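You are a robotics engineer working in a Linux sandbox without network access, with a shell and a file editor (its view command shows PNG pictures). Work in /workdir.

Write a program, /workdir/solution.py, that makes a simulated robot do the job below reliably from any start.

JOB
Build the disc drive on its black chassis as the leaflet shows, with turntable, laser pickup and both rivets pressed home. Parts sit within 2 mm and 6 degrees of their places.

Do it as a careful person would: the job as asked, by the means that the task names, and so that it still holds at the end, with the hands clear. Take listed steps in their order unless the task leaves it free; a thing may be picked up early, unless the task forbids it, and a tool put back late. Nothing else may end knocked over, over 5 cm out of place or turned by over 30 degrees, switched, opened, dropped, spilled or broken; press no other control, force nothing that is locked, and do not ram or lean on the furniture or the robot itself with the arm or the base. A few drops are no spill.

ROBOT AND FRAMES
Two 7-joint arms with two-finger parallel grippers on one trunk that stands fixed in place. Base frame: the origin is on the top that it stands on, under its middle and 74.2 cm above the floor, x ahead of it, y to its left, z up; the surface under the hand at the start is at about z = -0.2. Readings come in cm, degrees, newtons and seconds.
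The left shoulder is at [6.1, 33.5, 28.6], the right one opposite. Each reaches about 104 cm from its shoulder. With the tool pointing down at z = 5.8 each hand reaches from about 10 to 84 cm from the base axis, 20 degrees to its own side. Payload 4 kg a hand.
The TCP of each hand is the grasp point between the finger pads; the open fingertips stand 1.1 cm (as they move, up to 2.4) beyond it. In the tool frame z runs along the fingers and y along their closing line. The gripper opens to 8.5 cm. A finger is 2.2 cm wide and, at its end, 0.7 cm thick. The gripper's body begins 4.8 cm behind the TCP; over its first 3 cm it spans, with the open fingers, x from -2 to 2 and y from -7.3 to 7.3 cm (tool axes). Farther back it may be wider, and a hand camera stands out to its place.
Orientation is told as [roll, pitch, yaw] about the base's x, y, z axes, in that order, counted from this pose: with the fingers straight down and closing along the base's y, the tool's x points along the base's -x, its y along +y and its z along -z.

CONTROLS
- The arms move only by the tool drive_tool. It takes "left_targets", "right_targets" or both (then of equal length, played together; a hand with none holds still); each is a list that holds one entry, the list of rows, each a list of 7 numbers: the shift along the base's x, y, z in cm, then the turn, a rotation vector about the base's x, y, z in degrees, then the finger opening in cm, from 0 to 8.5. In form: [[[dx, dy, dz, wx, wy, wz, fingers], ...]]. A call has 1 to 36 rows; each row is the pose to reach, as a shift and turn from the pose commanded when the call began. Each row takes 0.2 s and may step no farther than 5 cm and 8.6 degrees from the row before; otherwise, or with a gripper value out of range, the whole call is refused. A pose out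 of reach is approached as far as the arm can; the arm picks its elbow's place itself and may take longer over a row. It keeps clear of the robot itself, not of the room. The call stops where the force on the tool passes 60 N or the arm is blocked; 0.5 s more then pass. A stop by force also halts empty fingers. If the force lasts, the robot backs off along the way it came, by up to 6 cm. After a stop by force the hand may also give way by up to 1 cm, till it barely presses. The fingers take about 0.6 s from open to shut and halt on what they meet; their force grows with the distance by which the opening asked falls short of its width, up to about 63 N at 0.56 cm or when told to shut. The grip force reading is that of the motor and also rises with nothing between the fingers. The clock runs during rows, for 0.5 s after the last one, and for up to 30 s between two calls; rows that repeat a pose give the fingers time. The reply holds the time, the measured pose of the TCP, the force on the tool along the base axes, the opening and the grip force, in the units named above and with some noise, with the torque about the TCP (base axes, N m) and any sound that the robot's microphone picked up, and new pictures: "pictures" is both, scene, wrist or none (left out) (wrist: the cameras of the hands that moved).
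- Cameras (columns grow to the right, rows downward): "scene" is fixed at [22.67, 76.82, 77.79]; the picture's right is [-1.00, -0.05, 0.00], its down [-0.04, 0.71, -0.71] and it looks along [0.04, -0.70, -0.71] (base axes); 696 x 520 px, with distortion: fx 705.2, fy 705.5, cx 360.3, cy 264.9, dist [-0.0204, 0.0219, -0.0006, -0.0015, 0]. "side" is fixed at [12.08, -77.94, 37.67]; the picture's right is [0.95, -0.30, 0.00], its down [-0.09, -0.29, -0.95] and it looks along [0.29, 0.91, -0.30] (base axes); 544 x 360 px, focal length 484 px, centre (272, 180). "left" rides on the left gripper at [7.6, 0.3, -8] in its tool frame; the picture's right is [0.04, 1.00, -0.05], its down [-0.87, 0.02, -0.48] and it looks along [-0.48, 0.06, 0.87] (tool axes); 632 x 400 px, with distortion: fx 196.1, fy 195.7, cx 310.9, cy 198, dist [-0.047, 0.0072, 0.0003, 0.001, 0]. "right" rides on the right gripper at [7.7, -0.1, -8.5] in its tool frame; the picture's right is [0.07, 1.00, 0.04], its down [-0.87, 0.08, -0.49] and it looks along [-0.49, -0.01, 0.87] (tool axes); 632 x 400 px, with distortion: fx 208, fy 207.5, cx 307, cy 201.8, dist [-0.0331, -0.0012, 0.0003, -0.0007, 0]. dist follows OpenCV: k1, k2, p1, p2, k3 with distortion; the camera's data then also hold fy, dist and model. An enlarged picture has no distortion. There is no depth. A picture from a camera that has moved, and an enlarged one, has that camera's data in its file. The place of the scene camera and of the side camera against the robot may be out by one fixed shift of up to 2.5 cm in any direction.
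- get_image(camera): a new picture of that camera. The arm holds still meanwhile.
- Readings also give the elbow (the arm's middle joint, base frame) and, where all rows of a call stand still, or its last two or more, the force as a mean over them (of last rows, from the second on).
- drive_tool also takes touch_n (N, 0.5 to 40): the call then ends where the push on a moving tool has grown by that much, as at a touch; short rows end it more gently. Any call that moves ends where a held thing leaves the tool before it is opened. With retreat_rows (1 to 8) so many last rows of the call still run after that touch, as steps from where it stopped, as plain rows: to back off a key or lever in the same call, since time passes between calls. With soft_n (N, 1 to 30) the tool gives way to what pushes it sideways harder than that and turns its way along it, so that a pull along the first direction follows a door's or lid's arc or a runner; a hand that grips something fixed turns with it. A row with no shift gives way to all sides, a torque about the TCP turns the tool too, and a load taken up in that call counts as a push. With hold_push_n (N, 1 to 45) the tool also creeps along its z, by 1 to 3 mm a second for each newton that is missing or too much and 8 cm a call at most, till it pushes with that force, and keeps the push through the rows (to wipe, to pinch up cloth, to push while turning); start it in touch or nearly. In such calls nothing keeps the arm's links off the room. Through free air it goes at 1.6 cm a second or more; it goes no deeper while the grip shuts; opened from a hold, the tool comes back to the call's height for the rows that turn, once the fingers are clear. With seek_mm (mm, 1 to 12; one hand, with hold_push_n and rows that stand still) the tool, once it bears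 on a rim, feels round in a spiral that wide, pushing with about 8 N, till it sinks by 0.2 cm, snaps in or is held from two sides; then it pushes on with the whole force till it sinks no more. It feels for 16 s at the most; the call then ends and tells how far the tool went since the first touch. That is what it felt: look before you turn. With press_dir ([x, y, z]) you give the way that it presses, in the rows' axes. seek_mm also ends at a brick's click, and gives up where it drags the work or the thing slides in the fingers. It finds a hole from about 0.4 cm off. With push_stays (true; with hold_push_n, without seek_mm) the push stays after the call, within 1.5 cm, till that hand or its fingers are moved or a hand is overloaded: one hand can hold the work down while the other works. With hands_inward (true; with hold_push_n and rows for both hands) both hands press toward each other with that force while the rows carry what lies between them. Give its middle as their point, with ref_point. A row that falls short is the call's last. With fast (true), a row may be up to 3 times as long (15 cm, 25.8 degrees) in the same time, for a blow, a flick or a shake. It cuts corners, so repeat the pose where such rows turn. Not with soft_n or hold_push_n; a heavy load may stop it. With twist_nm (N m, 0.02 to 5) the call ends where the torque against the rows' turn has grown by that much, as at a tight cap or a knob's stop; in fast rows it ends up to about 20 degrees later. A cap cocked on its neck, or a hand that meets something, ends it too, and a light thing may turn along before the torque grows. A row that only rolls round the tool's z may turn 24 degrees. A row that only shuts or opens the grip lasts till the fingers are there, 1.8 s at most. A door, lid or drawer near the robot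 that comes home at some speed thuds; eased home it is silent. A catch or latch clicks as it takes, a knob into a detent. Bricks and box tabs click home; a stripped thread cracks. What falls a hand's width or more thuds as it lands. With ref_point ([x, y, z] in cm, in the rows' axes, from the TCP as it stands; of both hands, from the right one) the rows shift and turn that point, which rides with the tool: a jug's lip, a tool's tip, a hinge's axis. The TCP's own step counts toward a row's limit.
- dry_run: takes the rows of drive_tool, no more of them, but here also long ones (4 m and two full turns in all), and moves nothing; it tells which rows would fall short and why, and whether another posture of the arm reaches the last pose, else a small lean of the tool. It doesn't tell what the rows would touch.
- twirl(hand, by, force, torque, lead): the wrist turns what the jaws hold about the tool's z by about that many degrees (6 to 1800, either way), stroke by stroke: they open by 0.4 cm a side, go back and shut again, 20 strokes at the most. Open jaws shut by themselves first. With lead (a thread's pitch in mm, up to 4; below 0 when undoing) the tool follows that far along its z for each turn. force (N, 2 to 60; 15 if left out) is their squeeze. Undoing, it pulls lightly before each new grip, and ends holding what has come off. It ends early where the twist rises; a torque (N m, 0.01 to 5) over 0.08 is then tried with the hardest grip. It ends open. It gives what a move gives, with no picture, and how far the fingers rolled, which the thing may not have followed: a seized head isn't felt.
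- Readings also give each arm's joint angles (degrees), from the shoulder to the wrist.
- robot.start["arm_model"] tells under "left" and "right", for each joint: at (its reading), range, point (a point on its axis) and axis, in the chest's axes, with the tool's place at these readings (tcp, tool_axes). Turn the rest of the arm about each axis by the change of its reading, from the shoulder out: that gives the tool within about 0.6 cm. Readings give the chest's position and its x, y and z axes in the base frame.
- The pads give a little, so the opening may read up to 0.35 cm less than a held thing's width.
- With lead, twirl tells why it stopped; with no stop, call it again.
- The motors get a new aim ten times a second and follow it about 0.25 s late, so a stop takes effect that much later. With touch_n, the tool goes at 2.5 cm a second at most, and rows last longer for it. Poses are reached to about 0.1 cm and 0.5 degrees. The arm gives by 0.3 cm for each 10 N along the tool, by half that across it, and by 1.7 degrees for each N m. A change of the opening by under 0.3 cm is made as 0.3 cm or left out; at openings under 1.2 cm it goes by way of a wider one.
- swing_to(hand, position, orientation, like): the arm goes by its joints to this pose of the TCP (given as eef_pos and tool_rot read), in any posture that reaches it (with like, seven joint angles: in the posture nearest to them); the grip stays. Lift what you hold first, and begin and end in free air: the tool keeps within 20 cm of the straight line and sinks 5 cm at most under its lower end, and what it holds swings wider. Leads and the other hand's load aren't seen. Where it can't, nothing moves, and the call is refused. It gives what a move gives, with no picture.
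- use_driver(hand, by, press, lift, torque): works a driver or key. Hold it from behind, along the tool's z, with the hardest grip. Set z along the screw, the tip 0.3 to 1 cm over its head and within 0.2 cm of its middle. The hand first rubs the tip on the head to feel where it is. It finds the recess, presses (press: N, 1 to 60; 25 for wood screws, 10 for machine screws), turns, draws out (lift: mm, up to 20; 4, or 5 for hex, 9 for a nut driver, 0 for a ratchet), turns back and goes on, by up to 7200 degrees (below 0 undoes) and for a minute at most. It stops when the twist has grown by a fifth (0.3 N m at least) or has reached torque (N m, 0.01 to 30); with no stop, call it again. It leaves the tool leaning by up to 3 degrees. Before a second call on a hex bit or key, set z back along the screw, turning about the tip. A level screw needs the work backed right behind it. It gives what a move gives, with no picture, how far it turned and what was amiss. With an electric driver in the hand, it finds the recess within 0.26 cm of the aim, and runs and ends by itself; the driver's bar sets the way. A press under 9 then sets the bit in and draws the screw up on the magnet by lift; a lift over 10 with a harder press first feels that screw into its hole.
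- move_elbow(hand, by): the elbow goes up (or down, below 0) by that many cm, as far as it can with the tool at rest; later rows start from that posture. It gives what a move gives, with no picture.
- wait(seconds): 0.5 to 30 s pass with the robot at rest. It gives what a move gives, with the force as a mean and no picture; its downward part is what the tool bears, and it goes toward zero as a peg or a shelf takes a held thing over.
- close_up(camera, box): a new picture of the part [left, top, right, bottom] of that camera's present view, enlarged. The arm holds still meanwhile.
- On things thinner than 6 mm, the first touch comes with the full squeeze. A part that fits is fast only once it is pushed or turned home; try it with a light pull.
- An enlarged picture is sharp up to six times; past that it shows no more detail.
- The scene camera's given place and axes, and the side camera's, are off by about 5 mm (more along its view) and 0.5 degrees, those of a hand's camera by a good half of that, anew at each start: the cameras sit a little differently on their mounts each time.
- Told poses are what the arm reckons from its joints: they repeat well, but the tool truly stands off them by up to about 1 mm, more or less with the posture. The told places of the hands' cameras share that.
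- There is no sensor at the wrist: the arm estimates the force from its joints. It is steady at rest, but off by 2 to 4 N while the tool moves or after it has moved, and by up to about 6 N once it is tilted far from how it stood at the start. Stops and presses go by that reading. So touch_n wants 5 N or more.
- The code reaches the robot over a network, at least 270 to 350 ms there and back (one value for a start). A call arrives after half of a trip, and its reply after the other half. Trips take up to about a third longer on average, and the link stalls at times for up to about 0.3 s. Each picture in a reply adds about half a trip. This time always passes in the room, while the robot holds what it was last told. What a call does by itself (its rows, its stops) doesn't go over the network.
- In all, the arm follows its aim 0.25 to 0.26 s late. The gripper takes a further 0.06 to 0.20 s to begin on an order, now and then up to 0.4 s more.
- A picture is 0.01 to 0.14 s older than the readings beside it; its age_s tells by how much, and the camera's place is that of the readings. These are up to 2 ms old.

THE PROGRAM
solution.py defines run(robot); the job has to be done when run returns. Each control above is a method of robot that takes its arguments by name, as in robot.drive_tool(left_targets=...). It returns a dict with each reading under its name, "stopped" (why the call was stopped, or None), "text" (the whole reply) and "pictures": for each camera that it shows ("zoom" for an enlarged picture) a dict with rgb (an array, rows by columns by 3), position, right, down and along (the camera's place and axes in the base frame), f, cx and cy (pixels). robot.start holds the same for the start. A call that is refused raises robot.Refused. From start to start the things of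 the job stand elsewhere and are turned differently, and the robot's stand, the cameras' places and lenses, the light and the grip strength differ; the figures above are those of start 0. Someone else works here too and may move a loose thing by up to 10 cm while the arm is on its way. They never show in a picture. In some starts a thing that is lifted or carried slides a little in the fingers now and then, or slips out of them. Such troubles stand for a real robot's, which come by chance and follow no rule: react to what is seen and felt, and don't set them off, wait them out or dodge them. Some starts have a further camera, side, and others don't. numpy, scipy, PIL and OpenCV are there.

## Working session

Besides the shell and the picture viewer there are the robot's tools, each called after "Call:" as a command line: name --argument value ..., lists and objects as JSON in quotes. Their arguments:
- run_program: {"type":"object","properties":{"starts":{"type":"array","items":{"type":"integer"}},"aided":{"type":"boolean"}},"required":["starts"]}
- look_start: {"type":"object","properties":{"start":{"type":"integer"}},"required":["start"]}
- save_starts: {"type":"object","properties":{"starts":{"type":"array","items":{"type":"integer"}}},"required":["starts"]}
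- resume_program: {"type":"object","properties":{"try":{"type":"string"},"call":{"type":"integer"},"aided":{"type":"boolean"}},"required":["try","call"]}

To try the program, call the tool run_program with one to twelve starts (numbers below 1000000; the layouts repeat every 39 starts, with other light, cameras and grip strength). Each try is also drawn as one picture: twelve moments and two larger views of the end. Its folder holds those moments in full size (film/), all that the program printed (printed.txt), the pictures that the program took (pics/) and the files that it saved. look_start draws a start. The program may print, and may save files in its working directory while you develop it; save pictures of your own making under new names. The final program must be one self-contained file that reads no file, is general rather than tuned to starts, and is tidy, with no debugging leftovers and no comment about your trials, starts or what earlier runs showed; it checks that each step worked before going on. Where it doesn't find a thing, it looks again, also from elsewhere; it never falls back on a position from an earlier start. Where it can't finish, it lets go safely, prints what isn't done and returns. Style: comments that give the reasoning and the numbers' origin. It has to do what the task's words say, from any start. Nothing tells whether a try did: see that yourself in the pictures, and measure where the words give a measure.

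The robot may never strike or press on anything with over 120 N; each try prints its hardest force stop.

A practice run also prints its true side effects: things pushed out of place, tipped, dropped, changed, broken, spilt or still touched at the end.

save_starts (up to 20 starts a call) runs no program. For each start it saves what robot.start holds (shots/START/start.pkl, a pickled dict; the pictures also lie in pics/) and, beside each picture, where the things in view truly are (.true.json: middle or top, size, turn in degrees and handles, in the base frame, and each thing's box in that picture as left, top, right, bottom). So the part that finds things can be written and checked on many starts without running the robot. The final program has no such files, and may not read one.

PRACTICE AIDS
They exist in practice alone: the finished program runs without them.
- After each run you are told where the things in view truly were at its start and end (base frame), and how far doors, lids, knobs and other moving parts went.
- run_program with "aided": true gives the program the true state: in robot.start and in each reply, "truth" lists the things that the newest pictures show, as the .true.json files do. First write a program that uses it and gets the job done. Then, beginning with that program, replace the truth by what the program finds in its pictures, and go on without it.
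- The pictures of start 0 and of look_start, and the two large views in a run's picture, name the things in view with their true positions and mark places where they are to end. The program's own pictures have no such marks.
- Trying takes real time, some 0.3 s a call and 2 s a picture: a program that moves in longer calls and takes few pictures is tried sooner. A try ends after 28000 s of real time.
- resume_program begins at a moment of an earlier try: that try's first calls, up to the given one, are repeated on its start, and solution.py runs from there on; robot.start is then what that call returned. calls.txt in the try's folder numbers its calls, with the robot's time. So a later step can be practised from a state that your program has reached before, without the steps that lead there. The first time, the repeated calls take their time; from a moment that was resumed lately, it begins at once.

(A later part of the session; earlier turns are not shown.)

```bash
cd /workdir && wc -l dev/src/*.py && for d in runs/033_*; do echo $d $(grep -c "'snap'" $d/log.txt); done
```

```text
    88 dev/src/00_head.py
   181 dev/src/10_shape.py
   157 dev/src/20_parts.py
   298 dev/src/30_vision.py
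   261 dev/src/40_arm.py
   149 dev/src/50_room.py
   131 dev/src/60_setup.py
   204 dev/src/70_survey.py
   199 dev/src/80_plan.py
   397 dev/src/90_job.py
  2065 total
runs/033_start195 4
runs/033_start196 4
runs/033_start197 4
runs/033_start198 4
runs/033_start199 4
runs/033_start201 2
runs/033_start206 4
runs/033_start208 4
runs/033_start218 4
runs/033_start224 4
runs/033_start225 4
runs/033_start229 3
```

```bash
cd /workdir && cat dev/src/90_job.py
```

```text
# ------------------------------------------------------------------------------------------------
# The job
# ------------------------------------------------------------------------------------------------

TOUCH = 7       # the force reading is off by up to 4 N on the move
PRESSES = 12, 22, 32, 39, 45    # push fits take up to about 36 N; 45 is the most that the arm holds
FAILURES = 11   # how often a part may go wrong before the job is given up
# How a part may have moved between the pads, along the closing line as y: as they shut on it; and
# since then not at all, by sliding up or down, or also by turning.
ON_GRIPPING = (0.08, 0.15, 0.04, 0.1, 0.1, 0.5), (0.2, 0.2, 0.08, 1, 4, 0.5)
ON_THE_WAY = (0.003, 0.003, 0.003, 0.03, 0.03, 0.1), (0.003, 0.003, 0.5, 0.03, 0.03, 0.1), (0.1, 0.05, 0.2, 1.5, 6, 0.5)


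class Job:
    def __init__(self, room):
        self.room, self.survey = room, Survey(room)
        self.chassis = room.things['chassis']       # as it was last seen well
        self.size = self.chassis.size
        self.picked = None                          # the part that was last taken up

    # Seats

    def seat(self, part):
        return Body(part.shape, self.room.things['chassis'].pose @ shift(self.size * np.array(part.seat)), self.size)

    def seat_for(self, part, body):
        """The body in its seat, turned no more than it needs to be."""
        seat = self.seat(part)
        if not part.shape.round:
            return body.at(min(alike(seat), key=lambda pose: norm(change(body.pose, pose)[3:])))
        end = np.sign(body.axis[2]) if part.shape.twofold else 1
        upright = body.at(moved(body.pose, turned=swing(body.axis, end * Z)))
        return body.at(moved(upright.pose, seat.middle - upright.middle))

    def off_seat(self, part, body):
        """How far a body is beside its seat, above it and turned from it."""
        goal = self.seat_for(part, body)
        off = body.middle - goal.middle
        return norm(off[:2]), off[2], norm(change(goal.pose, body.pose)[3:])

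    def on_pin(self, part, body):
        aside, above, turned = self.off_seat(part, body)
        return aside < 0.25 and turned < 12 and -0.35 < above < 0.8 * self.size * part.entry

    # Looking

    def sight_seat(self, part):
        """Measures the seat with the same camera from the same pose as the held part, so their errors
        cancel. A hand that leans over with a rivet hides most of the chassis, but sees the hole itself."""
        room = self.room
        load = [room.arm.load] if room.arm.held else []
        picture = room.see(self.seat(part).middle, 9, 'chassis')
        picture.blockers += load
        found = fit([picture], self.chassis, (0.3, 0.3, 0.1, 0.1, 0.1, 1), 0.25)
        dbg('chassis', found.match, found.score, change(self.chassis.pose, found.body.pose))
        show(picture, found.body)
        if found.score > 130:
            self.chassis = found.body
        room.things['chassis'] = self.chassis
        if load and part.shape is RIVET:
            hole = Body(RIVET_HOLE, self.seat(part).pose, self.size)
            picture = room.arm.look(hole.middle, 2)
            picture.blockers, sight = load, unit(picture.eye - hole.middle)
            found = fit([picture], slide(picture, hole, 0.25, sight)[1], (0.1, 0.1, *[0.001] * 4), 0.1,
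                        axes=turn(swing(Z, sight))[:3, :3])
            dbg('hole', found.match, found.score, found.body.middle - hole.middle, angle(sight, Z))
            show(picture, found.body)
            if found.match > 0.6 and angle(sight, Z) < 70:
                room.things['chassis'] = self.chassis.at(moved(self.chassis.pose, found.body.middle - hole.middle))

    def in_hand(self, part, freedoms, gain=1.2):
        """Measures how the part sits in the fingers. Each wider freedom has to fit better by this gain."""
        arm = self.room.arm
        picture = self.room.see_part(part, arm.load)
        axes = turn((heading(arm.pose[:3, 1]) - 90) * Z)[:3, :3]
        fits = [refit(picture, arm.load, freedom, (0, -0.45, 0.45, 0.9) if freedom[2] > 0.1 else (0,), axes)
                for freedom in freedoms]
        [dbg('in hand', found.match, found.rim, found.score, change(arm.load.pose, found.body.pose)) for found in fits]
        best = max(fits, key=lambda found: found.match / gain ** fits.index(found))
        show(picture, best.body)
        if best.match < 0.25:
            raise Trouble("the %s doesn't show between the fingers" % part.name)
        arm.held = best.body.at(inv(arm.pose) @ best.body.pose)

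    def behold(self, part):
        """Measures how a part sits on its pin, from where the hand is, or else from better places."""
        room, eyes = self.room, []
        goal = self.seat_for(part, room.things[part])
        for _ in range(3):
            if eyes:
                room.view_from(goal.middle, 16 + goal.radius, unlike=eyes + [goal.middle + Z])
            picture = room.see_part(part, goal)
            eyes.append(picture.eye)
            found = refit(picture, goal, (0.01, 0.01, 0.5, 3, 3, 1), np.arange(0, 0.8 * part.entry, 0.4))
            dbg('behold', found.match, found.rim, found.score, change(goal.pose, found.body.pose))
            show(picture, found.body)
            if found.match > 0.42 and self.on_pin(part, found.body):
                room.things[part] = found.body
                return
        self.survey.lose(part, goal.middle)
        raise Trouble("the %s didn't stay in its seat" % part.name)

    # Handling

    def come_down(self, part, goal):
        arm = self.room.arm
        touched = arm.straight(goal, 0.3, touch_n=TOUCH)
        if not arm.near(goal, 0.2 if touched else 0.3, 2):
            if touched:
                self.survey.lose(part, self.room.things[part].middle)
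            raise Trouble("the fingers didn't get down to the %s" % part.name)

    def take_hold(self, part, plan):
        """0.4 less than its width holds a rigid part with 20 to 40 N. A damper gets only a few newtons:
        squeezed by a tenth, its hole is narrower than its pin. Fingers that shut farther than the part
        is wide have got no more than its brink, so it lies lower than it seemed to."""
        room, arm = self.room, plan.arm
        squeezes, enough = ((0.08, 0.12, 0.17, 0.3), 1.3) if part.soft else ((0.4, 0.5, 0.7), 7)
        for squeeze in squeezes:
            arm.fingers(plan.width - squeeze)
            dbg('gripped', plan.width, arm.width, arm.grip)
            if arm.grip > enough and (part.soft or arm.width > plan.width - 0.3 * squeeze):
                return
            arm.fingers(plan.pick.opening)
            if not part.soft:
                height = arm.pose[2, 3]
                if arm.straight(moved(arm.command, -0.25 * Z), 0.06, touch_n=TOUCH):
                    arm.straight(moved(arm.command, 0.1 * Z))
                room.things[part] = room.things[part].at(moved(room.things[part].pose, (arm.pose[2, 3] - height) * Z))
        raise Trouble('the fingers missed the %s' % part.name)

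    def pick(self, part, plan):
        room, arm, body = self.room, plan.arm, self.room.things[part]
        arm.fingers(plan.pick.opening)
        room.travel(arm, poised(plan.pick.pose))
        picture = room.see_part(part, body)
        freedom = (0.13, 0.13, 0.06, 0.1, 0.1, 1)
        found = fit([picture], body, freedom)
        if found.match < 0.45:      # the two arms may disagree by more than a fit reaches
            found = best_of([found, fit([picture], slide(picture, body, 0.7)[1], freedom)])
        dbg('before grip', found.match, found.rim, found.score, change(body.pose, found.body.pose))
        show(picture, found.body)
        if found.match < 0.3:
            self.survey.lose(part, body.middle)
            raise Trouble("the %s isn't where it was" % part.name)
        if found.score > 20:    # else too little of it shows to improve on what is known
            room.things[part] = found.body
        goal = room.things[part].pose @ inv(body.pose) @ plan.pick.pose
        if not arm.near(poised(goal), 0.2 * (plan.pick.opening - plan.width), 1):
            arm.settle(poised(goal), 0.1)
        self.come_down(part, goal)
        self.take_hold(part, plan)
        self.picked, arm.held = part, body.at(inv(arm.pose) @ room.things.pop(part).pose)
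        self.in_hand(part, ON_GRIPPING)
        if arm.straight(moved(arm.pose, LIFT * Z), 1):
            raise Trouble("the %s didn't come up with the fingers" % part.name)

    def let_go(self, part, opening):
        arm = self.room.arm
        self.room.things[part], arm.held = arm.load, None
        arm.fingers(opening)
        arm.straight(moved(arm.pose, 3.5 * Z), 1.2)

    def set_down(self, part, goals, place):
        room, arm = self.room, self.room.arm
        room.travel(arm, moved(place.pose, goals.hover * Z))
        arm.straight(moved(place.pose, place.lift * Z), 0.2, touch_n=TOUCH)
        self.let_go(part, place.opening)
        self.survey.lost_at[part] = room.things[part].middle

    def nudge(self, part, arm, opening, start, end):
        room = self.room
        dbg('nudge', arm.side, opening, change(start, end))
        arm.fingers(opening)
        room.travel(arm, poised(start))
        self.come_down(part, start)
        arm.straight(end, 0.4, touch_n=TOUCH)
        self.survey.lose(part, room.things[part].middle + change(start, arm.pose)[:3])
        arm.straight(moved(arm.pose, 3.5 * Z - 0.3 * unit(change(start, end)[:3])), 1.2)

    def lower(self, part, goal, lift, sway):
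        """Lowers the held part onto its pin, till lift above the tool's goal; tells whether it went on.

        The fits are closer than the arm is true, and a part sticks on its chamfer rather than slide down
        it. So over the first 0.6 the tool may sway by 0.15, along the petals of a flower.
        """
        arm, entry = self.room.arm, self.size * part.entry
        unloaded = arm.force[2]
        if sway:
            t = np.linspace(0, 1, 36)
            path = np.c_[0.15 * np.sin(8 * np.pi * t)[:, None] * circle(36), np.maximum(entry + 0.1 - 0.7 * t, lift)]
            arm.drive([moved(goal, step) for step in path], touch_n=TOUCH)
            dbg('swayed', change(goal, arm.pose))
            self.in_hand(part, ON_THE_WAY, gain=1.05)   # it may give way in the fingers before the arm feels it
            dbg('half', *self.off_seat(part, arm.load))
            if not self.on_pin(part, arm.load):
                return False
        # A rivet springs out again unless it is pushed past a first catch, 0.5 deep, of a third of its full force.
        most = 2 * TOUCH if part.shape is RIVET else TOUCH
        target = moved(goal, lift * Z)
        for _ in range(4):      # the arm gives way to a tight fit, so what is left is asked for again
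            touched = arm.straight(target, 0.15, touch_n=most)
            above = arm.pose[2, 3] - goal[2, 3]
            target = moved(arm.command, (lift - above) * Z)
            dbg('asked', above, arm.force[2] - unloaded)
            if touched or above < lift + 0.12 or arm.force[2] - unloaded > most + 2:
                break
        dbg('down', change(goal, arm.pose), 'entry', entry, 'lift', lift)
        return above < max(entry - 0.33, lift + 0.12)

    def ease(self, unloaded):
        """Takes the push off the held part, since a light one that is let go under load springs away.
        It falls by about 25 N to the cm."""
        arm = self.room.arm
        for _ in range(3):
            push = arm.force[2] - unloaded
            dbg('load', push)
            if push < 3.5:
                return
            arm.straight(moved(arm.command, push / 25 * Z), 0.15)

    def feel_in(self, part):
        """Lets the held part feel round for its way in; tells whether it found it."""
        arm = self.room.arm
        arm.drive([arm.command] * 2, hold_push_n=10, seek_mm=3, press_dir=[0, 0, -1])
        self.in_hand(part, ON_THE_WAY)
        dbg('sought', *self.off_seat(part, arm.load))
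        return self.off_seat(part, arm.load)[1] < self.size * part.entry - 0.3

    def insert(self, part, goals, place):
        """Lines the part up over its seat by sight and lowers it. If it comes to bear on the pin or the
        rim it is lined up afresh, and at last made to feel for the way in."""
        room, arm, entry = self.room, self.room.arm, self.size * part.entry
        room.travel(arm, moved(place.pose, goals.hover * Z))
        for attempt in range(3):
            self.in_hand(part, ON_THE_WAY, gain=1 if attempt else 1.2)
            self.sight_seat(part)
            goal = self.seat_for(part, arm.load).pose @ inv(arm.held.pose)
            if norm(change(place.pose, goal)[3:]) > 12:
                raise Trouble('the %s has turned in the fingers' % part.name)
            arm.settle(moved(goal, (entry + 0.3) * Z), 0.05)
            unloaded = arm.force[2]
            # A part that was pushed up in the fingers doesn't take them deeper than was planned.
            lift = min(place.lift + max(place.pose[2, 3] - goal[2, 3] - 0.1, 0), 0.42 * entry)
            sway = attempt or part.shape in (RIVET, DAMPER)
            if self.lower(part, goal, lift, sway) or attempt == 2 and not part.soft and self.feel_in(part):
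                self.ease(unloaded)
                return self.let_go(part, place.opening)
            if not arm.holding:
                raise Trouble('the %s slipped out' % part.name)
            arm.straight(moved(goal, goals.hover * Z), 0.6)
        raise Trouble("the %s doesn't go in" % part.name)

    def press(self, part, forces):
        """Presses the part down with the fingertips, harder each time till it snaps home.
        Tells how far above its seat it then feels."""
        room, seat = self.room, self.seat(part)
        height, gap = self.size * np.array(part.face)
        top = moved(seat.pose, (height + fingertip(gap)) * Z)
        tools = np.array([top @ turn(yaw * Z) @ DOWN for yaw in range(0, 360, 15 if part.shape.round else 180)])
        arm = room.arm
        gaps = room.clearances(hand_balls(gap, arm.mount), tools, part, far=0.5).min(1)
        tool = tools[np.argmin(posture_costs(arm, tools) + arm.effort(tools) - 20 * gaps)]
        arm.fingers(gap)
        hover = (self.size * part.entry + 0.5) * Z
        room.travel(arm, moved(tool, hover))
        self.sight_seat(part)
        tool = moved(tool, self.seat(part).middle - seat.middle)
        arm.settle(moved(tool, hover), 0.08)
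        # Under load the arm also bends away from its shoulder, and drags the part askew with 0.3 of the
        # force. A push that leans as much toward the shoulder comes out straight.
        way, snaps = -unit(Z + 0.3 * unit((tool[:3, 3] - arm.shoulder) * (1, 1, 0))), arm.snaps
        arm.straight(moved(tool, -0.2 * Z), 0.15, touch_n=TOUCH)
        dbg('touched', change(tool, arm.pose))
        for force in forces:
            arm.drive([arm.command] * 4, hold_push_n=force, press_dir=way.tolist())
            if arm.snaps > snaps:
                break
        dbg('pressed', change(tool, arm.pose), force)
        felt = arm.pose[2, 3] - tool[2, 3]
        arm.straight(moved(arm.command, -(0.06 * force + 0.3) * way), 1)    # as far as the arm gave way
        arm.straight(moved(arm.command, 3 * Z), 1.2)
        return felt

    # Steps

    def snaps(self):
        return sum(arm.snaps for arm in self.room.arms)

    def clear_away(self, part, whim):
        """Puts a part down in the open, or else pushes it out of its corner; tells whether there was a way."""
        room = self.room
        goals = resting_goals(room, part, room.things[part])
        if plan := plan_move(room, part, goals, whim):
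            dbg('plan', False, plan.cost, plan.arm.side, angle(plan.pick.pose[:3, 2], -Z), angle(plan.place.pose[:3, 2], -Z), plan.place.lift)
            self.pick(part, plan)
            self.set_down(part, goals, plan.place)
        elif plan := plan_nudge(room, part):
            self.nudge(part, *plan)
        return bool(plan)

    def bring(self, part, whim):
        """Gets a part onto its pin. One that can't go there in one grip is first got into the open; if the
        fingers can't get at it at all, a neighbour has to make way."""
        room, survey = self.room, self.survey
        survey.choose(part, self.seat(part).middle)
        for _ in range(5):
            body = survey.inspect(part)
            dbg('lies', body.middle, angle(body.axis, Z), body.lowest - room.table)
            if self.on_pin(part, body):
                return
            goals = seat_goals(part, self.seat(part))
            if plan := plan_move(room, part, goals, whim):
                dbg('plan', True, plan.cost, plan.arm.side, angle(plan.pick.pose[:3, 2], -Z), angle(plan.place.pose[:3, 2], -Z), plan.place.lift)
                self.pick(part, plan)
                self.insert(part, goals, plan.place)
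                return self.behold(part)
            if not (self.clear_away(part, whim) or any(survey.inspect(other) and self.clear_away(other, whim)
                                                       for other in survey.neighbours(part, body.middle))):
                raise Trouble("the fingers can't get at the %s" % part.name)
        raise Trouble("the %s doesn't come to lie handily" % part.name)

    def send_home(self, part, snaps):
        """Takes a part that is on its pin all the way down. A push fit is home once it has been heard
        to snap; snaps is the count from before the part was touched."""
        things = self.room.things
        if part.push_fit:
            self.press(part, PRESSES if self.snaps() == snaps else PRESSES[:2])
            self.behold(part)
            if self.snaps() == snaps:
                raise Trouble("the %s hasn't snapped home" % part.name)
        else:
            _, above, turned = self.off_seat(part, things[part])
            if (above > 0.2 or turned > 5) and self.press(part, PRESSES[:1]) > 0.2:
                raise Trouble("the %s doesn't go all the way down" % part.name)
        things[part] = self.seat_for(part, things[part])
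        if part.shape is BRIDGE:    # a hand that brings a rivet may see more of it than of the chassis
            things['chassis'] = self.chassis = Body(CHASSIS.joined(things.pop(part).shape, part.seat), self.chassis.pose, self.size)

    def recover(self):
        """Frees the hand after trouble: what it still holds is set down, what it lost is noted as lost."""
        room, arm, part = self.room, self.room.arm, self.picked
        if arm.held and arm.holding:
            arm.straight(moved(arm.pose, 3 * Z), 1)
            goals = resting_goals(room, part, arm.held)
            place = plan_release(room, part, arm.width + 0.2, goals)
            try:
                if place and arm.holding:
                    return self.set_down(part, goals, place)
            except Trouble:
                pass
        if arm.held:
            if arm.holding:
                arm.straight(moved(arm.pose, (room.table - arm.load.lowest) * Z), 0.4, touch_n=TOUCH)
            self.survey.lose(part, arm.load.middle)
            arm.held = None
        arm.fingers(arm.width + 0.5)
        if room.clearances(room.bulk(arm), arm.pose[None]).min() < 2:
            arm.straight(moved(arm.pose, 3 * Z), 1.5)

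    def install(self, part):
        snaps = self.snaps()
        for failures in range(FAILURES):
            dbg('==', part.name, failures)
            try:
                if failures % 3 == 2:       # something else may have been moved into the way
                    self.room.park()
                    self.survey.take_stock()
                self.bring(part, whim=min(failures, 2))
                self.send_home(part, snaps)
                return self.survey.loose.remove(part)
            except (Trouble, self.room.arm.robot.Refused) as trouble:
                print('Trying again: %s.' % trouble)
                dbg('TROUBLE', trouble)
                self.recover()
        raise Trouble("the %s couldn't be fitted" % part.name)


def run(robot):
    room = Room(robot)
    loose = PARTS
    try:
        set_up(room)
        job = Job(room)
        loose = job.survey.loose
        job.survey.take_stock()
        for part in PARTS:
            job.install(part)
    except (Trouble, robot.Refused) as trouble:
        print('Stopped: %s.' % trouble)
    try:
        room.park()
    except (Trouble, robot.Refused) as trouble:
        print('Not parked: %s.' % trouble)
    print('Not done: %s.' % ', '.join(part.name for part in loose) if loose else 'The drive is built.')
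```

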